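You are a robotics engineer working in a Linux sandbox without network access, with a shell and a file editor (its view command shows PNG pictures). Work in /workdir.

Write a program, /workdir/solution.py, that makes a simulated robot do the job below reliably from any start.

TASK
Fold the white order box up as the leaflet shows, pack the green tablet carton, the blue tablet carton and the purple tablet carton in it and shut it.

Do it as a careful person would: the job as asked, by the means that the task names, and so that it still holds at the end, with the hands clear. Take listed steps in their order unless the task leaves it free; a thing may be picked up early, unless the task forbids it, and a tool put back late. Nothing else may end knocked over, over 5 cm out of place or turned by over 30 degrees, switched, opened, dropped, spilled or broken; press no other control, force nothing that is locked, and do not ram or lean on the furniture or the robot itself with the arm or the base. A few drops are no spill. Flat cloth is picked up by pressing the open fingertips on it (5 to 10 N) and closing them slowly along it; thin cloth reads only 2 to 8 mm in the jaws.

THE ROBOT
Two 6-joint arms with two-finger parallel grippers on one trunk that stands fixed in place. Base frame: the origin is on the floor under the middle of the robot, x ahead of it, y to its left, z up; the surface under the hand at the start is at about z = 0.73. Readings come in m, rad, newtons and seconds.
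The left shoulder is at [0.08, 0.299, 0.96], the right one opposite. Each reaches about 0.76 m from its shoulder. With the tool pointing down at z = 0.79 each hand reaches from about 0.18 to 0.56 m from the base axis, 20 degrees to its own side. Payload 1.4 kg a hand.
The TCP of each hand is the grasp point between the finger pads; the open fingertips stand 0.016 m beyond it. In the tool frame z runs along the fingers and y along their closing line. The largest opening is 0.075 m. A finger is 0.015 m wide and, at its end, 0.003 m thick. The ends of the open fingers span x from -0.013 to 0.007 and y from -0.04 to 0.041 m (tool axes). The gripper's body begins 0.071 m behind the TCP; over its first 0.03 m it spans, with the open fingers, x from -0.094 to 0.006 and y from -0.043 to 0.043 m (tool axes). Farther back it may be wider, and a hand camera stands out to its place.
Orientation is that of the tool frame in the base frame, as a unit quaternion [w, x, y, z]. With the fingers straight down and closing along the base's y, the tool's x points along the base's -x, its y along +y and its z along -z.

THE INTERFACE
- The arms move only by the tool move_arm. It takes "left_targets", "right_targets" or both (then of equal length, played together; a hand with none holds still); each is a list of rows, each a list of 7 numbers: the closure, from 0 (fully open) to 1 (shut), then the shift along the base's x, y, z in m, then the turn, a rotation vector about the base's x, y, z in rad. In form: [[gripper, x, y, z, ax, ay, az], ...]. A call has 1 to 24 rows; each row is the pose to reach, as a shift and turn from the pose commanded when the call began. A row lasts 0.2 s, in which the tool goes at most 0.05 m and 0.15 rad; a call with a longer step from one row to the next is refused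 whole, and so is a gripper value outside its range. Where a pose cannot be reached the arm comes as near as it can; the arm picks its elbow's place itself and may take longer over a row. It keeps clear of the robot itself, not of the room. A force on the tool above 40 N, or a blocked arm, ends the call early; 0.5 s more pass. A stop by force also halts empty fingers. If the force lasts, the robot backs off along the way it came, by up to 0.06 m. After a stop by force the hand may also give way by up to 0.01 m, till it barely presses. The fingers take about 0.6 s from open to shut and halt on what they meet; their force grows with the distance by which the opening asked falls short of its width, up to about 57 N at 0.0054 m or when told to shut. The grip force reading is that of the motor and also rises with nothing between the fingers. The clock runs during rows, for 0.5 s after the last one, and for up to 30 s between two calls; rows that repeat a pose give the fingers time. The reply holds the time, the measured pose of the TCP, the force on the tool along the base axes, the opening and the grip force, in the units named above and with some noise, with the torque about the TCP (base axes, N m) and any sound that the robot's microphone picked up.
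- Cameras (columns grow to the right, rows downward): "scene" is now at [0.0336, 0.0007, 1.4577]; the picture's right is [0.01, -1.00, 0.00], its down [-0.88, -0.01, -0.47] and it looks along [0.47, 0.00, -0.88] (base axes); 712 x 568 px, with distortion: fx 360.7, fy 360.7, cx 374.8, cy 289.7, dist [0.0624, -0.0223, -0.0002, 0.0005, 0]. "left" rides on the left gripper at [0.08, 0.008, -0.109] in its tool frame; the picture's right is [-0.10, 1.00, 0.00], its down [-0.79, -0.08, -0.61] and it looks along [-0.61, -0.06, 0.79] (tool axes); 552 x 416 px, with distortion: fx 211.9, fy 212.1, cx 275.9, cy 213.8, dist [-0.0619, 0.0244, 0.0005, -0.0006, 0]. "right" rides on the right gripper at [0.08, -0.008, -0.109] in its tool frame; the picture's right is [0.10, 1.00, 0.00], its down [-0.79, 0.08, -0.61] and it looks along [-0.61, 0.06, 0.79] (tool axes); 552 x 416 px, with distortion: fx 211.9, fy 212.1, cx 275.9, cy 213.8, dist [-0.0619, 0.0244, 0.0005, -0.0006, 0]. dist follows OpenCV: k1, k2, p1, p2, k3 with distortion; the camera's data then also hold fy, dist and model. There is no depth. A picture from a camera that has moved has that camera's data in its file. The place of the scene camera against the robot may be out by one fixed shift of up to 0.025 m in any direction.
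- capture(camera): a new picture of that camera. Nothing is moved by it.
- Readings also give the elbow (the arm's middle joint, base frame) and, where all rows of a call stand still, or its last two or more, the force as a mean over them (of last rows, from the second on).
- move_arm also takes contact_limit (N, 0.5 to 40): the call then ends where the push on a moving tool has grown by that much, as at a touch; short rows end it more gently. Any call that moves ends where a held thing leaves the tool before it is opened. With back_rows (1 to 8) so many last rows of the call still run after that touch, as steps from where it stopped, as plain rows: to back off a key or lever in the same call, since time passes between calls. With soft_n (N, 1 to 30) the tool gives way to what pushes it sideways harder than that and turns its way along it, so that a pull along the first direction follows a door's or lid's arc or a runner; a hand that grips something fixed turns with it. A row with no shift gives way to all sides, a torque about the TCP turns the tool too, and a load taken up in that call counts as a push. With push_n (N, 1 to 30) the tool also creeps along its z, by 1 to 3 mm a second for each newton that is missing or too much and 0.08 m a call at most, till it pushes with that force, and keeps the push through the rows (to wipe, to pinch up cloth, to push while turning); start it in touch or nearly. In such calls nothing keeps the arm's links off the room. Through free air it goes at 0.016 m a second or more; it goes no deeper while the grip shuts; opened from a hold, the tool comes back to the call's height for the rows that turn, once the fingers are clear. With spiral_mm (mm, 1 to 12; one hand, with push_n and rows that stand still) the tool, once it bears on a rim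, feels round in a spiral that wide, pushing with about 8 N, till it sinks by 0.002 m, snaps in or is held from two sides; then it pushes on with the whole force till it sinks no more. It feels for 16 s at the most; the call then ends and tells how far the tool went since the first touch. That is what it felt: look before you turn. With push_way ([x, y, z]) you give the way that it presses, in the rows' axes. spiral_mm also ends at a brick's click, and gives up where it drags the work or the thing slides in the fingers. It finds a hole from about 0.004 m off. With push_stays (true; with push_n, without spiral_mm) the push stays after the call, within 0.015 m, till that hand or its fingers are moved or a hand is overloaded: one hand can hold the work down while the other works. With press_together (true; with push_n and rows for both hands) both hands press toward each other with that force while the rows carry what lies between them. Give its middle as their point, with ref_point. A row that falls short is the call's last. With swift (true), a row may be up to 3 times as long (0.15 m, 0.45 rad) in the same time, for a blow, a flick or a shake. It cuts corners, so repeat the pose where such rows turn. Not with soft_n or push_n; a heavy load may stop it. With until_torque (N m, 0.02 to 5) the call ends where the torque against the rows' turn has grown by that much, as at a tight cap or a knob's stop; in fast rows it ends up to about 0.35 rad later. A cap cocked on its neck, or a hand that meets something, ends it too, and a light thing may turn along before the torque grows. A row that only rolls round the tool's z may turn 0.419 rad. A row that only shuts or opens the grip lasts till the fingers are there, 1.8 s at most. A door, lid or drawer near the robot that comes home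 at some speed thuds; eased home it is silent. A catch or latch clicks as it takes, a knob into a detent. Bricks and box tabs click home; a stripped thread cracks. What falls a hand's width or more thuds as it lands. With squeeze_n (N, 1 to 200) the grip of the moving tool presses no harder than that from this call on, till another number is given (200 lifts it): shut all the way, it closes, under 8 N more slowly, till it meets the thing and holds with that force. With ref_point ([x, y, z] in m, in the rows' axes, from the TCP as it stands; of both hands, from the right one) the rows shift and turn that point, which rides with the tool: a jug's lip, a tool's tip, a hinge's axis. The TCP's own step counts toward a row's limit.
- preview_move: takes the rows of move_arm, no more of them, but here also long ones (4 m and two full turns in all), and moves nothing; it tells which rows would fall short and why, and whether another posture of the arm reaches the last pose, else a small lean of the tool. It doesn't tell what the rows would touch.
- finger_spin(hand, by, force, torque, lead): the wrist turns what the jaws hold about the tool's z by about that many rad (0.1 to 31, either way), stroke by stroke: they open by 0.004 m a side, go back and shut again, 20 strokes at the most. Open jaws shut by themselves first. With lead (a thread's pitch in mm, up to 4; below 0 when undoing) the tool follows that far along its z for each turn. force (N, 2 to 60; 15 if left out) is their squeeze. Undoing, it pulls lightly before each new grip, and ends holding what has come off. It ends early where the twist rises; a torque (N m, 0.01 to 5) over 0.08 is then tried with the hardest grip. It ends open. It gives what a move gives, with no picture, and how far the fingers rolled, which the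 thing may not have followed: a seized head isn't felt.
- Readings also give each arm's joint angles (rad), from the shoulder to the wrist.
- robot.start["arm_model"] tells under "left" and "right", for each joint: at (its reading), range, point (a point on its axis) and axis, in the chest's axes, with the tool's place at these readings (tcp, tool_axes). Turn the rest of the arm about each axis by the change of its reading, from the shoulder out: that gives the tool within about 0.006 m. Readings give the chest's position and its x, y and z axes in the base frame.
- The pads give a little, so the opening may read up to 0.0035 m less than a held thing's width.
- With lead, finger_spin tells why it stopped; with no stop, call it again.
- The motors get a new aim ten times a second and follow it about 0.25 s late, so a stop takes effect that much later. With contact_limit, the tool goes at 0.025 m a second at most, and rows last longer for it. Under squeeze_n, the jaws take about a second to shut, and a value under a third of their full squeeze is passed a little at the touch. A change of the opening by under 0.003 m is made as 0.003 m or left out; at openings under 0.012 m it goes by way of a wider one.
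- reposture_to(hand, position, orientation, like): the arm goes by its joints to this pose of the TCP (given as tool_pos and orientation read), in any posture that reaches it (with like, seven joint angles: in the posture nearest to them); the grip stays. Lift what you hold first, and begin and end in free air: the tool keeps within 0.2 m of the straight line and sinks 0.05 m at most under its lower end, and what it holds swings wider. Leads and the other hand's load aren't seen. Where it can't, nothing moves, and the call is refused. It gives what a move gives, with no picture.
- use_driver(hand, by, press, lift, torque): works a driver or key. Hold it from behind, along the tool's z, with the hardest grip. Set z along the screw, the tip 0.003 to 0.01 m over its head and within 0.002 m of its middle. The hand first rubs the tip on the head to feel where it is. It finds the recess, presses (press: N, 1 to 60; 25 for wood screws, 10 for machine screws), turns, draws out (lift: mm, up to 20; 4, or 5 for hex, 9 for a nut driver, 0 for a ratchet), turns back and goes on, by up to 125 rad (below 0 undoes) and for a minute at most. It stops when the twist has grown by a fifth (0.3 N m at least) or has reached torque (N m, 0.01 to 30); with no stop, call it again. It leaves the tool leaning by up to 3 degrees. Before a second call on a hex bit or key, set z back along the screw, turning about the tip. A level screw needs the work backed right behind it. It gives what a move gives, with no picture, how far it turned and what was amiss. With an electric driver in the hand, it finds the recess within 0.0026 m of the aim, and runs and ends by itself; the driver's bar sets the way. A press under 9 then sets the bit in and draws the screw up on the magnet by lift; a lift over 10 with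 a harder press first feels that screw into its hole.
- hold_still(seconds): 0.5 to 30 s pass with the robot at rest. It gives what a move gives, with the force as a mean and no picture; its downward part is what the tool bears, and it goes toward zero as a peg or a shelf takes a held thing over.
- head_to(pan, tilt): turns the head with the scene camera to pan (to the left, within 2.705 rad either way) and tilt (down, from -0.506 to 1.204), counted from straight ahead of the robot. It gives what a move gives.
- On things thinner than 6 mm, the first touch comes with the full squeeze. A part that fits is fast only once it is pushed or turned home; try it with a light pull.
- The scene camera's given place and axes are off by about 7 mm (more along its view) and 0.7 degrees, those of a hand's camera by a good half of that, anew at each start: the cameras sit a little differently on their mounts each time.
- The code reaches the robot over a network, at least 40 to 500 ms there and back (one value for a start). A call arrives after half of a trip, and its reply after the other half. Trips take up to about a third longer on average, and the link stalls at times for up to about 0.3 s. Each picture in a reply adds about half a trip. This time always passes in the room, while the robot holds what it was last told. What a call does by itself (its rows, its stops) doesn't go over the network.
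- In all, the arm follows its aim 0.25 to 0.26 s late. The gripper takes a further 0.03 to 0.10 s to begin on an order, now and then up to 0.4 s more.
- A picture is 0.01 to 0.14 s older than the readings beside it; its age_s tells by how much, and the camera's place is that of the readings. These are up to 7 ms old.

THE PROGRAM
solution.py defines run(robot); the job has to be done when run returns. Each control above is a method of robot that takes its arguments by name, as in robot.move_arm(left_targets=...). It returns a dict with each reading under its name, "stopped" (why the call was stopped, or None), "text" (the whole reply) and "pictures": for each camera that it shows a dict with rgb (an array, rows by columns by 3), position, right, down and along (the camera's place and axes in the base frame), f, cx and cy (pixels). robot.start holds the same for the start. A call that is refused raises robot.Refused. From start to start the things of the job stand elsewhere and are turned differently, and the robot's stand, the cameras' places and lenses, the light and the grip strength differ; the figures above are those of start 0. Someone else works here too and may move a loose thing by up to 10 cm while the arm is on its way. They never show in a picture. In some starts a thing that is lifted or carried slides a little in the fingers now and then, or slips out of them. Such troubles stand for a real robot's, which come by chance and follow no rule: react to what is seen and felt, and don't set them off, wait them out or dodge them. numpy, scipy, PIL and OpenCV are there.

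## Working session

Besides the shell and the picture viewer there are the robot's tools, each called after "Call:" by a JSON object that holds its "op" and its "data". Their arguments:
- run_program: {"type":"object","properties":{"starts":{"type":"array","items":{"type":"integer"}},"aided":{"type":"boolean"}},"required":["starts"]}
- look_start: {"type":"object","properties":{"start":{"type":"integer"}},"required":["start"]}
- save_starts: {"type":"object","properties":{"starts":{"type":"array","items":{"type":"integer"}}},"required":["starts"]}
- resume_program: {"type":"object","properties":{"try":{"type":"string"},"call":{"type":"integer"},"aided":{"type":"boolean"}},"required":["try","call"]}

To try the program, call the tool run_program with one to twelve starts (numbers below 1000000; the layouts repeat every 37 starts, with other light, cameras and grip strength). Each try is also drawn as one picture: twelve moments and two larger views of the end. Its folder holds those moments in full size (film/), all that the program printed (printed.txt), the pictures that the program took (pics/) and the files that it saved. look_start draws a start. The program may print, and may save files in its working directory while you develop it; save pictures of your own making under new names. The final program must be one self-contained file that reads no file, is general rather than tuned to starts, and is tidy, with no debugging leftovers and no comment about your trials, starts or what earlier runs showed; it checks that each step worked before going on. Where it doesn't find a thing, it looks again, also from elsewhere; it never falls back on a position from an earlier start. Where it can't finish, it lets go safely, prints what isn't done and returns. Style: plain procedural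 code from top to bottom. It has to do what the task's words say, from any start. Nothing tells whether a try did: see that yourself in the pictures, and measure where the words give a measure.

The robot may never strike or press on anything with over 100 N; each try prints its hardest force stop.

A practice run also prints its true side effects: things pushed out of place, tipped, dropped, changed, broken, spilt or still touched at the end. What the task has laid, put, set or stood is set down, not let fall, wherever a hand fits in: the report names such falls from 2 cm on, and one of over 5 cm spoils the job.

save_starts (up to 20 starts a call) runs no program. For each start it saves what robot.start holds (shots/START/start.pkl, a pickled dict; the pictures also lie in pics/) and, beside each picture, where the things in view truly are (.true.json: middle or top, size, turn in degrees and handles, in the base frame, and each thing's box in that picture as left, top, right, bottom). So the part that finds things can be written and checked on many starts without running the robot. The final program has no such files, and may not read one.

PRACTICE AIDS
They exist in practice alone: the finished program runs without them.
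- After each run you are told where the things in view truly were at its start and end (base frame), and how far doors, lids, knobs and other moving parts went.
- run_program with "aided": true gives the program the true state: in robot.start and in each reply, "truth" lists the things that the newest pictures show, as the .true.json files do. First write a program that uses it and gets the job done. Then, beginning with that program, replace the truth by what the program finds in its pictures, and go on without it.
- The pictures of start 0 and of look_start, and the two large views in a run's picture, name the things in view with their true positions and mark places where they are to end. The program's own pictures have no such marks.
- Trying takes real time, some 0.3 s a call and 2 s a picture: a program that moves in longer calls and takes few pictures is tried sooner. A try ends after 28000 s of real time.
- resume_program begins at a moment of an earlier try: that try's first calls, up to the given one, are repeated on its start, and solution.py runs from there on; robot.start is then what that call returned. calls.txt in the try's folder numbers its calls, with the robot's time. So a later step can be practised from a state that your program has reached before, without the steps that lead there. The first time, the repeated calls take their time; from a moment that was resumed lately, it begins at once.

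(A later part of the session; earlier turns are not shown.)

Call:
{"op": "run_program", "data": {"starts": [8,14,20,16,17,18,19,21,22,24], "aided": true}}

```text
start 8: the program ran to its end; ended at 1031 s after 661 calls; force stops 2, the hardest at 40 N; side effects: none; picture: runs/067_start8/film.png
truly, at the start (base frame, m): white order box middle [0.263, -0.102, 0.731], turned -150.0 degrees; green tablet carton middle [0.366, 0.074, 0.738], turned -82.0 degrees; white order box inside top [0.263, -0.103, 0.733], turned -150.0 degrees; blue tablet carton middle [0.518, -0.12, 0.738], turned -55.0 degrees; white order box left front ear middle [0.316, 0.02, 0.731], turned to -0.0 degrees (shut 90.0, open 0.0); white order box wall top middle [0.213, -0.014, 0.731], turned to -0.0 degrees (shut 90.0, open 0.0); white order box front wall middle [0.224, -0.034, 0.731], turned to -0.0 degrees (shut 90.0, open 0.0); white order box inner wall middle [0.201, 0.007, 0.731], turned to -0.0 degrees (shut 90.0, open 0.0); white order box left side middle [0.356, -0.049, 0.731], turned to 0.0 degrees (shut 90.0, open 0.0); white order box left back ear middle [0.393, -0.115, 0.731], turned to 0.0 degrees (shut 90.0, open 0.0); white order box back wall middle [0.301, -0.169, 0.731], turned to -0.0 degrees (shut 90.0, open 0.0); white order box right side middle [0.169, -0.155, 0.731], turned to 0.0 degrees (shut 90.0, open 0.0); white order box lid flap middle [0.37, -0.29, 0.731], turned to 0.0 degrees (shut 90.0, open 0.0); leaflet middle [0.557, -0.411, 0.863], turned -147.0 degrees; white order box right lid wing middle [0.253, -0.281, 0.731], turned to 0.0 degrees (shut 90.0, open 0.0); white order box lid middle [0.336, -0.231, 0.731], turned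 to -0.0 degrees (shut 90.0, open 0.0)
truly, at the end (base frame, m): white order box middle [0.32, -0.074, 0.731], turned -171.0 degrees; green tablet carton middle [0.322, -0.081, 0.741], turned -83.0 degrees; white order box inside top [0.32, -0.076, 0.733], turned -171.0 degrees; blue tablet carton middle [0.27, -0.092, 0.741], turned -81.0 degrees; purple tablet carton middle [0.098, -0.489, 0.738], turned -33.0 degrees; white order box right side middle [0.233, -0.088, 0.752], turned to 88.5 degrees (shut 90.0, open 0.0); white order box right back ear middle [0.265, -0.138, 0.752], turned to 87.9 degrees (shut 90.0, open 0.0); white order box wall top middle [0.311, -0.022, 0.773], turned to 80.4 degrees (shut 90.0, open 0.0); white order box right front ear middle [0.251, -0.031, 0.753], turned to 89.5 degrees (shut 90.0, open 0.0); white order box inner wall middle [0.312, -0.025, 0.753], turned to 98.5 degrees (shut 90.0, open 0.0); white order box front wall middle [0.311, -0.018, 0.752], turned to 89.4 degrees (shut 90.0, open 0.0); white order box back wall middle [0.331, -0.151, 0.732], turned to 0.1 degrees (shut 90.0, open 0.0); white order box left back ear middle [0.391, -0.119, 0.752], turned to 84.9 degrees (shut 90.0, open 0.0); white order box left side middle [0.406, -0.061, 0.752], turned to 88.5 degrees (shut 90.0, open 0.0); white order box right lid wing middle [0.262, -0.237, 0.746], turned to 91.1 degrees (shut 90.0, open 0.0); white order box lid middle [0.342, -0.222, 0.732], turned to 0.0 degrees (shut 90.0, open 0.0)
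truly, parts that move: white order box left front ear turns from 90 (shut) to 0 (open) degrees: -0 at the start, -10.5 to 172 on the way, 89.5 at the end; white order box wall top turns from 90 (shut) to 0 (open) degrees: -0 at the start, -0.1 to 100.2 on the way, 80.4 at the end; white order box front wall turns from 90 (shut) to 0 (open) degrees: -0 at the start, -0.1 to 90.7 on the way, 89.4 at the end; white order box inner wall turns from 90 (shut) to 0 (open) degrees: -0 at the start, -2 to 109.9 on the way, 98.5 at the end; white order box left side turns from 90 (shut) to 0 (open) degrees: 0 at the start, 0 to 139.3 on the way, 88.5 at the end; white order box left back ear turns from 90 (shut) to 0 (open) degrees: 0 at the start, -10.5 to 168.1 on the way, 84.9 at the end; white order box back wall turns from 90 (shut) to 0 (open) degrees: -0 at the start, -0.4 to 1.2 on the way, 0.1 at the end; white order box right side turns from 90 (shut) to 0 (open) degrees: 0 at the start, 0 to 145.6 on the way, 88.5 at the end

start 14: the program ran to its end; ended at 2300 s after 1337 calls; force stops 0; side effects: order box front is still touched; order box roll is still touched; order box lid is still touched; order box flap is still touched; picture: runs/067_start14/film.png
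truly, at the start (base frame, m): white order box middle [0.49, 0.014, 0.731], turned -69.0 degrees; green tablet carton middle [0.393, 0.187, 0.738], turned -170.0 degrees; white order box inside top [0.491, 0.015, 0.733], turned -69.0 degrees; blue tablet carton middle [0.58, 0.232, 0.738], turned 163.0 degrees; purple tablet carton middle [0.48, -0.253, 0.738], turned 84.0 degrees; white order box left front ear middle [0.377, 0.085, 0.731], turned to -0.0 degrees (shut 90.0, open 0.0); white order box left side middle [0.451, 0.114, 0.731], turned to 0.0 degrees (shut 90.0, open 0.0); white order box inner wall middle [0.374, -0.031, 0.731], turned to 0.0 degrees (shut 90.0, open 0.0); white order box left back ear middle [0.522, 0.142, 0.731], turned to 0.0 degrees (shut 90.0, open 0.0); white order box wall top middle [0.395, -0.022, 0.731], turned to -0.0 degrees (shut 90.0, open 0.0); white order box front wall middle [0.418, -0.014, 0.731], turned to -0.0 degrees (shut 90.0, open 0.0); white order box right front ear middle [0.455, -0.114, 0.731], turned to -0.0 degrees (shut 90.0, open 0.0); white order box left lid wing middle [0.596, 0.16, 0.731], turned to 0.0 degrees (shut 90.0, open 0.0); white order box back wall middle [0.562, 0.043, 0.731], turned to -0.0 degrees (shut 90.0, open 0.0); white order box right side middle [0.529, -0.085, 0.731], turned to 0.0 degrees (shut 90.0, open 0.0); white order box lid middle [0.629, 0.069, 0.731], turned to -0.0 degrees (shut 90.0, open 0.0)
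truly, at the end (base frame, m): white order box middle [0.4, -0.013, 0.731], turned 165.0 degrees; green tablet carton middle [0.397, -0.03, 0.741], turned 76.0 degrees; white order box inside top [0.4, -0.015, 0.733], turned 165.0 degrees; blue tablet carton middle [0.346, -0.01, 0.741], turned 75.0 degrees; purple tablet carton middle [0.447, -0.036, 0.741], turned -104.0 degrees; white order box lid middle [0.39, -0.052, 0.814], turned to 49.2 degrees (shut 90.0, open 0.0); white order box wall top middle [0.414, 0.039, 0.772], turned to 90.8 degrees (shut 90.0, open 0.0); white order box front wall middle [0.415, 0.042, 0.752], turned to 89.3 degrees (shut 90.0, open 0.0); white order box inner wall middle [0.413, 0.035, 0.752], turned to 88.2 degrees (shut 90.0, open 0.0); white order box right front ear middle [0.355, 0.054, 0.752], turned to 89.5 degrees (shut 90.0, open 0.0); white order box back wall middle [0.384, -0.074, 0.751], turned to 73.6 degrees (shut 90.0, open 0.0); white order box lid flap middle [0.401, -0.011, 0.851], turned to 81.0 degrees (shut 90.0, open 0.0); white order box left back ear middle [0.448, -0.081, 0.752], turned to 89.2 degrees (shut 90.0, open 0.0); white order box left lid wing middle [0.477, -0.062, 0.809], turned to 69.8 degrees (shut 90.0, open 0.0); white order box right back ear middle [0.325, -0.049, 0.752], turned to 88.2 degrees (shut 90.0, open 0.0); white order box right lid wing middle [0.313, -0.018, 0.808], turned to 87.5 degrees (shut 90.0, open 0.0)
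truly, parts that move: white order box left front ear turns from 90 (shut) to 0 (open) degrees: -0 at the start, -31.7 to 172 on the way, 89.5 at the end; white order box left side turns from 90 (shut) to 0 (open) degrees: 0 at the start, 0 to 147.3 on the way, 89.1 at the end; white order box inner wall turns from 90 (shut) to 0 (open) degrees: 0 at the start, -1 to 110.1 on the way, 88.2 at the end; white order box left back ear turns from 90 (shut) to 0 (open) degrees: 0 at the start, -31.6 to 172 on the way, 89.2 at the end; white order box wall top turns from 90 (shut) to 0 (open) degrees: -0 at the start, -0.1 to 100.7 on the way, 90.8 at the end; white order box front wall turns from 90 (shut) to 0 (open) degrees: -0 at the start, -0.3 to 90.6 on the way, 89.3 at the end; white order box right front ear turns from 90 (shut) to 0 (open) degrees: -0 at the start, -23.8 to 169.5 on the way, 89.5 at the end; white order box left lid wing turns from 90 (shut) to 0 (open) degrees: 0 at the start, 0 to 154.9 on the way, 69.8 at the end

start 20: the program ran to its end; ended at 1180 s after 685 calls; force stops 0; side effects: order box on the floor; order box lid is still touched; picture: runs/067_start20/film.png
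truly, at the start (base frame, m): white order box middle [0.464, 0.116, 0.731], turned -59.0 degrees; green tablet carton middle [0.42, 0.323, 0.738], turned -42.0 degrees; white order box inside top [0.466, 0.117, 0.733], turned -59.0 degrees; blue tablet carton middle [0.719, 0.342, 0.738], turned 117.0 degrees; purple tablet carton middle [0.468, -0.102, 0.738], turned 124.0 degrees; white order box left side middle [0.409, 0.208, 0.731], turned to 0.0 degrees (shut 90.0, open 0.0); white order box inner wall middle [0.358, 0.052, 0.731], turned to -0.0 degrees (shut 90.0, open 0.0); white order box left front ear middle [0.341, 0.167, 0.731], turned to -0.0 degrees (shut 90.0, open 0.0); white order box wall top middle [0.378, 0.064, 0.731], turned to -0.0 degrees (shut 90.0, open 0.0); white order box left back ear middle [0.474, 0.247, 0.731], turned to 0.0 degrees (shut 90.0, open 0.0); white order box front wall middle [0.398, 0.076, 0.731], turned to -0.0 degrees (shut 90.0, open 0.0); white order box right front ear middle [0.452, -0.016, 0.731], turned to -0.0 degrees (shut 90.0, open 0.0); white order box left lid wing middle [0.544, 0.278, 0.731], turned to 0.0 degrees (shut 90.0, open 0.0); white order box back wall middle [0.53, 0.156, 0.731], turned to -0.0 degrees (shut 90.0, open 0.0); white order box right side middle [0.52, 0.025, 0.731], turned to 0.0 degrees (shut 90.0, open 0.0); white order box lid middle [0.592, 0.194, 0.731], turned to -0.0 degrees (shut 90.0, open 0.0)
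truly, at the end (base frame, m): white order box middle [0.122, 0.242, 0.058], turned 123.0 degrees; green tablet carton middle [0.404, -0.373, 0.738], turned 89.0 degrees; blue tablet carton middle [0.719, 0.342, 0.738], turned 117.0 degrees; purple tablet carton middle [0.332, -0.369, 0.738], turned 30.0 degrees
truly, parts that move: white order box left side turns from 90 (shut) to 0 (open) degrees: 0 at the start, 0 to 145.3 on the way, 88.4 at the end; white order box inner wall turns from 90 (shut) to 0 (open) degrees: -0 at the start, -2.4 to 109 on the way, 98.8 at the end; white order box left front ear turns from 90 (shut) to 0 (open) degrees: -0 at the start, -25.3 to 154.5 on the way, 89.5 at the end; white order box wall top turns from 90 (shut) to 0 (open) degrees: -0 at the start, -0.1 to 97.7 on the way, 80 at the end; white order box left back ear turns from 90 (shut) to 0 (open) degrees: 0 at the start, -25.3 to 172 on the way, 87.7 at the end; white order box front wall turns from 90 (shut) to 0 (open) degrees: -0 at the start, -0.8 to 90.5 on the way, 89.4 at the end; white order box right front ear turns from 90 (shut) to 0 (open) degrees: -0 at the start, -10.5 to 164.2 on the way, 89.5 at the end; white order box left lid wing turns from 90 (shut) to 0 (open) degrees: 0 at the start, 0 to 170.6 on the way, 89.2 at the end

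start 16: the program ran to its end; ended at 2228 s after 1417 calls; force stops 0; side effects: none; picture: runs/067_start16/film.png
truly, at the start (base frame, m): white order box middle [0.458, -0.092, 0.731], turned -69.0 degrees; green tablet carton middle [0.464, 0.131, 0.738], turned -17.0 degrees; white order box inside top [0.459, -0.092, 0.733], turned -69.0 degrees; blue tablet carton middle [0.624, 0.129, 0.738], turned 54.0 degrees; purple tablet carton middle [0.531, -0.352, 0.738], turned 161.0 degrees; white order box left front ear middle [0.346, -0.02, 0.731], turned to -0.0 degrees (shut 90.0, open 0.0); white order box left side middle [0.42, 0.008, 0.731], turned to 0.0 degrees (shut 90.0, open 0.0); white order box inner wall middle [0.341, -0.136, 0.731], turned to 0.0 degrees (shut 90.0, open 0.0); white order box right front ear middle [0.422, -0.22, 0.731], turned to -0.0 degrees (shut 90.0, open 0.0); white order box wall top middle [0.363, -0.128, 0.731], turned to -0.0 degrees (shut 90.0, open 0.0); white order box front wall middle [0.385, -0.12, 0.731], turned to -0.0 degrees (shut 90.0, open 0.0); white order box left back ear middle [0.492, 0.035, 0.731], turned to 0.0 degrees (shut 90.0, open 0.0); white order box right side middle [0.496, -0.192, 0.731], turned to 0.0 degrees (shut 90.0, open 0.0); white order box left lid wing middle [0.565, 0.052, 0.731], turned to 0.0 degrees (shut 90.0, open 0.0); white order box right back ear middle [0.567, -0.165, 0.731], turned to 0.0 degrees (shut 90.0, open 0.0); white order box back wall middle [0.53, -0.065, 0.731], turned to -0.0 degrees (shut 90.0, open 0.0)
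truly, at the end (base frame, m): white order box middle [0.374, 0.015, 0.731], turned 179.0 degrees; green tablet carton middle [0.425, 0.004, 0.741], turned -90.0 degrees; white order box inside top [0.374, 0.013, 0.733], turned 179.0 degrees; blue tablet carton middle [0.332, 0.005, 0.741], turned -92.0 degrees; purple tablet carton middle [0.376, 0.006, 0.741], turned -88.0 degrees; grooved post middle [0.493, -0.524, 0.794], turned -90.0 degrees; grooved post middle [0.493, -0.58, 0.794], turned -90.0 degrees; grooved post middle [0.493, -0.636, 0.794], turned -90.0 degrees; peg board middle [0.493, -0.58, 0.744], turned -90.0 degrees
truly, parts that move: white order box left front ear turns from 90 (shut) to 0 (open) degrees: -0 at the start, -24.2 to 172 on the way, 89.5 at the end; white order box left side turns from 90 (shut) to 0 (open) degrees: 0 at the start, -0.2 to 144.6 on the way, 89.7 at the end; white order box inner wall turns from 90 (shut) to 0 (open) degrees: 0 at the start, -2.1 to 109.8 on the way, 85.1 at the end; white order box right front ear turns from 90 (shut) to 0 (open) degrees: -0 at the start, -18.4 to 167 on the way, 89.5 at the end; white order box wall top turns from 90 (shut) to 0 (open) degrees: -0 at the start, -0 to 101 on the way, 93.9 at the end; white order box front wall turns from 90 (shut) to 0 (open) degrees: -0 at the start, -0.2 to 90.7 on the way, 89.3 at the end; white order box left back ear turns from 90 (shut) to 0 (open) degrees: 0 at the start, -24.2 to 172 on the way, 88.7 at the end; white order box right side turns from 90 (shut) to 0 (open) degrees: 0 at the start, 0 to 142.5 on the way, 89.7 at the end

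start 17: the program ran to its end; ended at 1179 s after 690 calls; force stops 0; side effects: none; picture: runs/067_start17/film.png
truly, at the start (base frame, m): white order box middle [0.432, 0.135, 0.731], turned 111.0 degrees; green tablet carton middle [0.259, 0.222, 0.738], turned 18.0 degrees; white order box inside top [0.43, 0.135, 0.733], turned 111.0 degrees; blue tablet carton middle [0.427, 0.326, 0.738], turned -137.0 degrees; purple tablet carton middle [0.383, -0.162, 0.738], turned -89.0 degrees; white order box left lid wing middle [0.326, -0.01, 0.731], turned to 0.0 degrees (shut 90.0, open 0.0); white order box right back ear middle [0.322, 0.207, 0.731], turned to 0.0 degrees (shut 90.0, open 0.0); white order box right side middle [0.393, 0.235, 0.731], turned to 0.0 degrees (shut 90.0, open 0.0); white order box lid flap middle [0.23, 0.057, 0.731], turned to 0.0 degrees (shut 90.0, open 0.0); white order box lid middle [0.293, 0.081, 0.731], turned to -0.0 degrees (shut 90.0, open 0.0); white order box right lid wing middle [0.255, 0.171, 0.731], turned to 0.0 degrees (shut 90.0, open 0.0); white order box left back ear middle [0.399, 0.008, 0.731], turned to 0.0 degrees (shut 90.0, open 0.0); white order box right front ear middle [0.467, 0.264, 0.731], turned to -0.0 degrees (shut 90.0, open 0.0); white order box back wall middle [0.36, 0.107, 0.731], turned to -0.0 degrees (shut 90.0, open 0.0); white order box left side middle [0.471, 0.036, 0.731], turned to 0.0 degrees (shut 90.0, open 0.0); white order box front wall middle [0.504, 0.164, 0.731], turned to -0.0 degrees (shut 90.0, open 0.0)
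truly, at the end (base frame, m): white order box middle [0.378, 0.045, 0.731], turned 6.0 degrees; green tablet carton middle [0.431, 0.052, 0.741], turned 96.0 degrees; white order box inside top [0.377, 0.046, 0.733], turned 6.0 degrees; blue tablet carton middle [0.379, 0.047, 0.741], turned -84.0 degrees; purple tablet carton middle [0.33, 0.041, 0.741], turned 96.0 degrees; grooved post middle [0.393, -0.436, 0.794], turned -90.0 degrees; grooved post middle [0.393, -0.38, 0.794], turned -90.0 degrees; grooved post middle [0.393, -0.324, 0.794], turned -90.0 degrees; peg board middle [0.393, -0.38, 0.744], turned -90.0 degrees; battery middle [0.503, -0.435, 0.755], turned -90.0 degrees
truly, parts that move: white order box left lid wing turns from 90 (shut) to 0 (open) degrees: 0 at the start, 0 to 170.2 on the way, 88.3 at the end; white order box right back ear turns from 90 (shut) to 0 (open) degrees: 0 at the start, -27.9 to 172 on the way, 90.1 at the end; white order box right side turns from 90 (shut) to 0 (open) degrees: 0 at the start, 0 to 146.5 on the way, 90.2 at the end; white order box lid flap turns from 90 (shut) to 0 (open) degrees: 0 at the start, 0 to 113.3 on the way, 83.7 at the end; white order box lid turns from 90 (shut) to 0 (open) degrees: -0 at the start, -2.5 to 95.7 on the way, 95.7 at the end; white order box right lid wing turns from 90 (shut) to 0 (open) degrees: 0 at the start, 0 to 166.8 on the way, 87.4 at the end; white order box left back ear turns from 90 (shut) to 0 (open) degrees: 0 at the start, -28.7 to 172 on the way, 89.3 at the end; white order box right front ear turns from 90 (shut) to 0 (open) degrees: -0 at the start, -27.9 to 172 on the way, 89.5 at the end

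start 18: the program ran to its end; ended at 1864 s after 1164 calls; force stops 0; side effects: none; picture: runs/067_start18/film.png
truly, at the start (base frame, m): white order box middle [0.412, -0.106, 0.731], turned -68.0 degrees; green tablet carton middle [0.33, 0.171, 0.738], turned 90.0 degrees; white order box inside top [0.414, -0.105, 0.733], turned -68.0 degrees; blue tablet carton middle [0.63, 0.114, 0.738], turned 70.0 degrees; purple tablet carton middle [0.575, -0.28, 0.738], turned -159.0 degrees; white order box left back ear middle [0.442, 0.022, 0.731], turned to 0.0 degrees (shut 90.0, open 0.0); white order box left side middle [0.371, -0.007, 0.731], turned to 0.0 degrees (shut 90.0, open 0.0); white order box inner wall middle [0.297, -0.153, 0.731], turned to 0.0 degrees (shut 90.0, open 0.0); white order box wall top middle [0.318, -0.144, 0.731], turned to -0.0 degrees (shut 90.0, open 0.0); white order box front wall middle [0.34, -0.135, 0.731], turned to -0.0 degrees (shut 90.0, open 0.0); white order box left lid wing middle [0.516, 0.041, 0.731], turned to 0.0 degrees (shut 90.0, open 0.0); white order box left front ear middle [0.298, -0.037, 0.731], turned to -0.0 degrees (shut 90.0, open 0.0); white order box right front ear middle [0.379, -0.235, 0.731], turned to -0.0 degrees (shut 90.0, open 0.0); white order box right side middle [0.453, -0.205, 0.731], turned to 0.0 degrees (shut 90.0, open 0.0); white order box back wall middle [0.483, -0.077, 0.731], turned to -0.0 degrees (shut 90.0, open 0.0); white order box lid middle [0.55, -0.05, 0.731], turned to -0.0 degrees (shut 90.0, open 0.0)
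truly, at the end (base frame, m): white order box middle [0.381, 0.076, 0.731], turned 173.0 degrees; green tablet carton middle [0.429, 0.06, 0.741], turned -97.0 degrees; white order box inside top [0.381, 0.074, 0.733], turned 173.0 degrees; blue tablet carton middle [0.328, 0.072, 0.741], turned 83.0 degrees; purple tablet carton middle [0.376, 0.062, 0.741], turned -97.0 degrees; grooved post middle [0.443, -0.53, 0.794], turned -90.0 degrees; grooved post middle [0.443, -0.474, 0.794], turned -90.0 degrees; grooved post middle [0.443, -0.586, 0.794], turned -90.0 degrees; peg board middle [0.443, -0.53, 0.744], turned -90.0 degrees
truly, parts that move: white order box left back ear turns from 90 (shut) to 0 (open) degrees: 0 at the start, -27.1 to 172 on the way, 89.1 at the end; white order box left side turns from 90 (shut) to 0 (open) degrees: 0 at the start, -0.1 to 145.7 on the way, 89.3 at the end; white order box inner wall turns from 90 (shut) to 0 (open) degrees: 0 at the start, -1 to 109.8 on the way, 88.4 at the end; white order box wall top turns from 90 (shut) to 0 (open) degrees: -0 at the start, -0 to 97.6 on the way, 90.7 at the end; white order box front wall turns from 90 (shut) to 0 (open) degrees: -0 at the start, -0.2 to 90.6 on the way, 89.3 at the end; white order box left lid wing turns from 90 (shut) to 0 (open) degrees: 0 at the start, 0 to 146.8 on the way, 67.7 at the end; white order box left front ear turns from 90 (shut) to 0 (open) degrees: -0 at the start, -27.1 to 172 on the way, 89.5 at the end; white order box right front ear turns from 90 (shut) to 0 (open) degrees: -0 at the start, -19.1 to 162.2 on the way, 89.5 at the end

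start 19: the program ran to its end; ended at 2301 s after 1514 calls; force stops 0; side effects: none; picture: runs/067_start19/film.png
truly, at the start (base frame, m): white order box middle [0.448, -0.062, 0.731], turned 109.0 degrees; green tablet carton middle [0.465, 0.147, 0.738], turned -99.0 degrees; white order box inside top [0.447, -0.062, 0.733], turned 109.0 degrees; blue tablet carton middle [0.281, 0.147, 0.738], turned -48.0 degrees; purple tablet carton middle [0.275, -0.292, 0.738], turned 58.0 degrees; white order box right back ear middle [0.341, 0.014, 0.731], turned to 0.0 degrees (shut 90.0, open 0.0); white order box right side middle [0.413, 0.04, 0.731], turned to 0.0 degrees (shut 90.0, open 0.0); white order box right lid wing middle [0.273, -0.02, 0.731], turned to 0.0 degrees (shut 90.0, open 0.0); white order box lid middle [0.307, -0.11, 0.731], turned to -0.0 degrees (shut 90.0, open 0.0); white order box lid flap middle [0.243, -0.132, 0.731], turned to 0.0 degrees (shut 90.0, open 0.0); white order box right front ear middle [0.488, 0.065, 0.731], turned to -0.0 degrees (shut 90.0, open 0.0); white order box back wall middle [0.375, -0.087, 0.731], turned to -0.0 degrees (shut 90.0, open 0.0); white order box left lid wing middle [0.336, -0.203, 0.731], turned to 0.0 degrees (shut 90.0, open 0.0); white order box left back ear middle [0.411, -0.188, 0.731], turned to 0.0 degrees (shut 90.0, open 0.0); white order box left side middle [0.483, -0.163, 0.731], turned to 0.0 degrees (shut 90.0, open 0.0); white order box front wall middle [0.521, -0.036, 0.731], turned to -0.0 degrees (shut 90.0, open 0.0)
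truly, at the end (base frame, m): white order box middle [0.384, 0.017, 0.731], turned 167.0 degrees; green tablet carton middle [0.33, 0.024, 0.741], turned 80.0 degrees; white order box inside top [0.384, 0.016, 0.733], turned 167.0 degrees; blue tablet carton middle [0.379, 0.005, 0.741], turned 78.0 degrees; purple tablet carton middle [0.431, 0.005, 0.741], turned 78.0 degrees; grooved post middle [0.343, -0.48, 0.794], turned -90.0 degrees; grooved post middle [0.343, -0.536, 0.794], turned -90.0 degrees; grooved post middle [0.343, -0.424, 0.794], turned -90.0 degrees; peg board middle [0.343, -0.48, 0.744], turned -90.0 degrees; battery middle [0.453, -0.535, 0.755], turned -90.0 degrees; battery middle [0.453, -0.473, 0.755], turned -90.0 degrees; lamp bar middle [0.526, -0.44, 0.738], turned -90.0 degrees; black panel middle [0.537, -0.659, 0.791], turned -90.0 degrees; white order box lid flap middle [0.36, -0.087, 0.878], turned to 23.5 degrees (shut 90.0, open 0.0)
truly, parts that move: white order box right back ear turns from 90 (shut) to 0 (open) degrees: 0 at the start, -22.2 to 167.8 on the way, 87.5 at the end; white order box right side turns from 90 (shut) to 0 (open) degrees: 0 at the start, 0 to 143.8 on the way, 89.8 at the end; white order box right lid wing turns from 90 (shut) to 0 (open) degrees: 0 at the start, 0 to 172 on the way, 86.5 at the end; white order box lid turns from 90 (shut) to 0 (open) degrees: -0 at the start, -4.1 to 90.1 on the way, 32.2 at the end; white order box lid flap turns from 90 (shut) to 0 (open) degrees: 0 at the start, -46 to 111.2 on the way, 23.5 at the end; white order box right front ear turns from 90 (shut) to 0 (open) degrees: -0 at the start, -22.2 to 171.2 on the way, 89.5 at the end; white order box back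 wall turns from 90 (shut) to 0 (open) degrees: -0 at the start, -0.2 to 90.6 on the way, 62.8 at the end; white order box left lid wing turns from 90 (shut) to 0 (open) degrees: 0 at the start, 0 to 170.2 on the way, 86.3 at the end

start 21: the program ran to its end; ended at 117 s after 53 calls; force stops 0; side effects: av lamp was pushed out of place; picture: runs/067_start21/film.png
truly, at the start (base frame, m): white order box middle [0.461, -0.092, 0.731], turned -115.0 degrees; green tablet carton middle [0.355, 0.124, 0.738], turned 163.0 degrees; white order box inside top [0.462, -0.093, 0.733], turned -115.0 degrees; blue tablet carton middle [0.621, 0.14, 0.738], turned 153.0 degrees; purple tablet carton middle [0.482, -0.347, 0.738], turned 0.0 degrees; white order box right side middle [0.416, -0.19, 0.731], turned to 0.0 degrees (shut 90.0, open 0.0); white order box right front ear middle [0.345, -0.157, 0.731], turned to -0.0 degrees (shut 90.0, open 0.0); white order box right back ear middle [0.486, -0.221, 0.731], turned to 0.0 degrees (shut 90.0, open 0.0); white order box left front ear middle [0.434, 0.038, 0.731], turned to -0.0 degrees (shut 90.0, open 0.0); white order box front wall middle [0.391, -0.06, 0.731], turned to -0.0 degrees (shut 90.0, open 0.0); white order box wall top middle [0.369, -0.05, 0.731], turned to -0.0 degrees (shut 90.0, open 0.0); white order box back wall middle [0.531, -0.124, 0.731], turned to -0.0 degrees (shut 90.0, open 0.0); white order box inner wall middle [0.348, -0.04, 0.731], turned to 0.0 degrees (shut 90.0, open 0.0); white order box right lid wing middle [0.559, -0.243, 0.731], turned to 0.0 degrees (shut 90.0, open 0.0); white order box left side middle [0.506, 0.005, 0.731], turned to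 0.0 degrees (shut 90.0, open 0.0); grooved post middle [0.443, -0.474, 0.794], turned -90.0 degrees
truly, at the end (base frame, m): white order box middle [0.505, -0.335, 0.732], turned -74.0 degrees; green tablet carton middle [0.301, -0.409, 0.738], turned 61.0 degrees; white order box inside top [0.507, -0.334, 0.733], turned -74.0 degrees; blue tablet carton middle [0.621, 0.14, 0.738], turned 153.0 degrees; purple tablet carton middle [0.551, -0.493, 0.738], turned -19.0 degrees; grooved post middle [0.439, -0.613, 0.794], turned -110.0 degrees; grooved post middle [0.457, -0.56, 0.794], turned -109.0 degrees; white order box inner wall middle [0.385, -0.369, 0.732], turned to 0.0 degrees (shut 90.0, open 0.0); grooved post middle [0.476, -0.507, 0.794], turned -110.0 degrees; white order box wall top middle [0.408, -0.362, 0.732], turned to 0.0 degrees (shut 90.0, open 0.0); peg board middle [0.457, -0.56, 0.744], turned -110.0 degrees; white order box right front ear middle [0.458, -0.459, 0.732], turned to 0.0 degrees (shut 90.0, open 0.0); white order box front wall middle [0.431, -0.356, 0.732], turned to 0.0 degrees (shut 90.0, open 0.0); white order box left front ear middle [0.4, -0.253, 0.732], turned to 1.2 degrees (shut 90.0, open 0.0)
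truly, parts that move: white order box right side turns from 90 (shut) to 0 (open) degrees: 0 at the start, 0 to 0 on the way, -0 at the end; white order box right front ear turns from 90 (shut) to 0 (open) degrees: -0 at the start, -0 to -0 on the way, 0 at the end; white order box right back ear turns from 90 (shut) to 0 (open) degrees: 0 at the start, 0 to 0.1 on the way, 0.1 at the end; white order box left front ear turns from 90 (shut) to 0 (open) degrees: -0 at the start, -0 to 1.2 on the way, 1.2 at the end; white order box front wall turns from 90 (shut) to 0 (open) degrees: -0 at the start, -0 to -0 on the way, 0 at the end; white order box wall top turns from 90 (shut) to 0 (open) degrees: -0 at the start, -0 to -0 on the way, 0 at the end; white order box back wall turns from 90 (shut) to 0 (open) degrees: -0 at the start, -0 to -0 on the way, 0 at the end; white order box inner wall turns from 90 (shut) to 0 (open) degrees: 0 at the start, 0 to 0 on the way, 0 at the end

start 22: the program ran to its end; ended at 2300 s after 1400 calls; force stops 0; side effects: order box flap is still touched; picture: runs/067_start22/film.png
truly, at the start (base frame, m): white order box middle [0.382, -0.039, 0.731], turned -112.0 degrees; green tablet carton middle [0.273, 0.157, 0.738], turned 73.0 degrees; white order box inside top [0.383, -0.039, 0.733], turned -112.0 degrees; blue tablet carton middle [0.565, 0.172, 0.738], turned 173.0 degrees; purple tablet carton middle [0.349, -0.284, 0.738], turned -91.0 degrees; white order box right side middle [0.342, -0.138, 0.731], turned to 0.0 degrees (shut 90.0, open 0.0); white order box right front ear middle [0.269, -0.109, 0.731], turned to -0.0 degrees (shut 90.0, open 0.0); white order box right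 back ear middle [0.414, -0.166, 0.731], turned to 0.0 degrees (shut 90.0, open 0.0); white order box left front ear middle [0.348, 0.09, 0.731], turned to -0.0 degrees (shut 90.0, open 0.0); white order box front wall middle [0.31, -0.01, 0.731], turned to -0.0 degrees (shut 90.0, open 0.0); white order box wall top middle [0.288, -0.002, 0.731], turned to -0.0 degrees (shut 90.0, open 0.0); white order box inner wall middle [0.266, 0.007, 0.731], turned to 0.0 degrees (shut 90.0, open 0.0); white order box back wall middle [0.454, -0.067, 0.731], turned to -0.0 degrees (shut 90.0, open 0.0); white order box left side middle [0.421, 0.061, 0.731], turned to 0.0 degrees (shut 90.0, open 0.0); white order box right lid wing middle [0.487, -0.184, 0.731], turned to 0.0 degrees (shut 90.0, open 0.0); white order box lid middle [0.521, -0.094, 0.731], turned to -0.0 degrees (shut 90.0, open 0.0)
truly, at the end (base frame, m): white order box middle [0.371, -0.008, 0.731], turned -177.0 degrees; green tablet carton middle [0.319, -0.018, 0.741], turned 99.0 degrees; white order box inside top [0.371, -0.01, 0.733], turned -177.0 degrees; blue tablet carton middle [0.423, -0.007, 0.741], turned 96.0 degrees; purple tablet carton middle [0.379, -0.024, 0.741], turned 95.0 degrees; white order box lid flap middle [0.375, -0.084, 0.883], turned to 25.2 degrees (shut 90.0, open 0.0); white order box wall top middle [0.368, 0.045, 0.772], turned to 94.5 degrees (shut 90.0, open 0.0); white order box front wall middle [0.368, 0.048, 0.752], turned to 89.3 degrees (shut 90.0, open 0.0); white order box inner wall middle [0.368, 0.041, 0.752], turned to 84.5 degrees (shut 90.0, open 0.0); white order box right front ear middle [0.307, 0.042, 0.752], turned to 89.5 degrees (shut 90.0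, open 0.0); white order box lid middle [0.375, -0.09, 0.817], turned to 33.7 degrees (shut 90.0, open 0.0); white order box right side middle [0.284, -0.013, 0.752], turned to 89.7 degrees (shut 90.0, open 0.0); white order box left lid wing middle [0.457, -0.071, 0.819], turned to 86.0 degrees (shut 90.0, open 0.0); white order box right lid wing middle [0.291, -0.079, 0.819], turned to 86.0 degrees (shut 90.0, open 0.0); white order box right back ear middle [0.31, -0.064, 0.752], turned to 92.8 degrees (shut 90.0, open 0.0); white order box left side middle [0.457, -0.004, 0.752], turned to 89.7 degrees (shut 90.0, open 0.0)
truly, parts that move: white order box right side turns from 90 (shut) to 0 (open) degrees: 0 at the start, 0 to 146.8 on the way, 89.7 at the end; white order box right front ear turns from 90 (shut) to 0 (open) degrees: -0 at the start, -29.4 to 172 on the way, 89.5 at the end; white order box right back ear turns from 90 (shut) to 0 (open) degrees: 0 at the start, -29.3 to 172 on the way, 92.8 at the end; white order box left front ear turns from 90 (shut) to 0 (open) degrees: -0 at the start, -18.5 to 167.7 on the way, 89.5 at the end; white order box front wall turns from 90 (shut) to 0 (open) degrees: -0 at the start, -0.2 to 90.6 on the way, 89.3 at the end; white order box wall top turns from 90 (shut) to 0 (open) degrees: -0 at the start, -0 to 102.6 on the way, 94.5 at the end; white order box inner wall turns from 90 (shut) to 0 (open) degrees: 0 at the start, -2.9 to 109.5 on the way, 84.5 at the end; white order box back wall turns from 90 (shut) to 0 (open) degrees: -0 at the start, -0.4 to 90.7 on the way, 55.6 at the end

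start 24: the program ran to its end; ended at 2300 s after 1339 calls; force stops 0; side effects: none; picture: runs/067_start24/film.png
truly, at the start (base frame, m): white order box middle [0.463, 0.181, 0.731], turned -114.0 degrees; green tablet carton middle [0.32, 0.338, 0.738], turned 13.0 degrees; white order box inside top [0.465, 0.181, 0.733], turned -114.0 degrees; blue tablet carton middle [0.564, 0.359, 0.738], turned -140.0 degrees; purple tablet carton middle [0.401, -0.086, 0.738], turned 168.0 degrees; white order box right front ear middle [0.348, 0.115, 0.731], turned to -0.0 degrees (shut 90.0, open 0.0); white order box inner wall middle [0.349, 0.231, 0.731], turned to 0.0 degrees (shut 90.0, open 0.0); white order box wall top middle [0.37, 0.222, 0.731], turned to -0.0 degrees (shut 90.0, open 0.0); white order box right side middle [0.42, 0.083, 0.731], turned to 0.0 degrees (shut 90.0, open 0.0); white order box left front ear middle [0.434, 0.311, 0.731], turned to -0.0 degrees (shut 90.0, open 0.0); white order box front wall middle [0.392, 0.212, 0.731], turned to -0.0 degrees (shut 90.0, open 0.0); white order box right back ear middle [0.491, 0.053, 0.731], turned to 0.0 degrees (shut 90.0, open 0.0); white order box left side middle [0.506, 0.28, 0.731], turned to 0.0 degrees (shut 90.0, open 0.0); white order box right lid wing middle [0.563, 0.032, 0.731], turned to 0.0 degrees (shut 90.0, open 0.0); white order box back wall middle [0.534, 0.15, 0.731], turned to -0.0 degrees (shut 90.0, open 0.0); white order box left back ear middle [0.576, 0.249, 0.731], turned to 0.0 degrees (shut 90.0, open 0.0)
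truly, at the end (base frame, m): white order box middle [0.387, 0.037, 0.731], turned 4.0 degrees; green tablet carton middle [0.441, 0.042, 0.741], turned -84.0 degrees; white order box inside top [0.387, 0.039, 0.733], turned 4.0 degrees; blue tablet carton middle [0.38, 0.051, 0.741], turned -88.0 degrees; purple tablet carton middle [0.336, 0.035, 0.741], turned -88.0 degrees; white order box wall top middle [0.39, -0.017, 0.772], turned to 92.2 degrees (shut 90.0, open 0.0); white order box front wall middle [0.39, -0.02, 0.752], turned to 89.3 degrees (shut 90.0, open 0.0); white order box inner wall middle [0.39, -0.013, 0.752], turned to 86.8 degrees (shut 90.0, open 0.0); white order box left front ear middle [0.329, -0.02, 0.752], turned to 89.5 degrees (shut 90.0, open 0.0); white order box right side middle [0.473, 0.042, 0.752], turned to 89.5 degrees (shut 90.0, open 0.0); white order box left side middle [0.3, 0.031, 0.752], turned to 89.5 degrees (shut 90.0, open 0.0); grooved post middle [0.443, -0.324, 0.794], turned -90.0 degrees; white order box right back ear middle [0.447, 0.093, 0.752], turned to 92.2 degrees (shut 90.0, open 0.0); white order box left back ear middle [0.32, 0.087, 0.752], turned to 87.8 degrees (shut 90.0, open 0.0); white order box back wall middle [0.382, 0.11, 0.743], turned to 34.0 degrees (shut 90.0, open 0.0); grooved post middle [0.443, -0.38, 0.794], turned -90.0 degrees
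truly, parts that move: white order box right front ear turns from 90 (shut) to 0 (open) degrees: -0 at the start, -19.7 to 172 on the way, 89.5 at the end; white order box inner wall turns from 90 (shut) to 0 (open) degrees: 0 at the start, -3 to 110.2 on the way, 86.8 at the end; white order box wall top turns from 90 (shut) to 0 (open) degrees: -0 at the start, -0 to 98.7 on the way, 92.2 at the end; white order box right side turns from 90 (shut) to 0 (open) degrees: 0 at the start, 0 to 143.4 on the way, 89.5 at the end; white order box left front ear turns from 90 (shut) to 0 (open) degrees: -0 at the start, -25.8 to 167.8 on the way, 89.5 at the end; white order box front wall turns from 90 (shut) to 0 (open) degrees: -0 at the start, -0.3 to 90.7 on the way, 89.3 at the end; white order box right back ear turns from 90 (shut) to 0 (open) degrees: 0 at the start, -19.7 to 172 on the way, 92.2 at the end; white order box left side turns from 90 (shut) to 0 (open) degrees: 0 at the start, 0 to 145.2 on the way, 89.5 at the end
```

```bash
cd /workdir; ls; wc -l c*.py dev.py; cat lg.sh
```

```text
__pycache__
an.py
an1.py
an2.py
c1.py
c2.py
c3.py
c4.py
c5.py
c6.py
dev.py
e.py
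ed.py
fe.py
geo.py
l2.sh
lg.sh
lib2.py
m1.py
m2.py
m3.py
m4.py
m5.py
m_x.py
mk.py
mock.py
mp.py
old
ops3.py
pics
rg.py
runs
shots
solution.py
start0
t1.py
t10.py
t11.py
t2.py
t3.py
t4.py
t5.py
t6.py
t7.py
t8.py
t9.py
tk.py
top.py
vis.py
vt.py
x1.py
x2.py
xa.py
  278 c1.py
  384 c2.py
  149 c3.py
  397 c4.py
  485 c5.py
  266 c6.py
   66 dev.py
 2025 total
#!/bin/bash
# lg.sh run from_mark to_mark [exclude regex] [maxchars]
for d in $(ls -d runs/$1 2>/dev/null || ls -d runs/$1*); do echo "## $d"; awk -v a="$2" -v b="$3" 'BEGIN{on=(a<0)} {if(on)print} /^== MARK/{if($3==a)on=1; if($3==b)on=0}' $d/log.txt | grep -Ev "${4:-zzzz}" | cut -c1-130 | sed 's/ side//; s/^ *//; s/stopped in row//; s/the force on the tool passed its limit.*/FORCE/; s/the held thing left the tool/LEFT/; s/; the comman.*//; s/  */ /g; s/\. / /g; s/\.\]/]/g; s/\[ /[/g; s/-0 /0 /g; s/^look/L/; s/q0\./q/; s/tight travel/TT/; s/'"'"'//g; s/ $//' | tr '\n' '|' | head -c ${5:-4000}; echo; done
```

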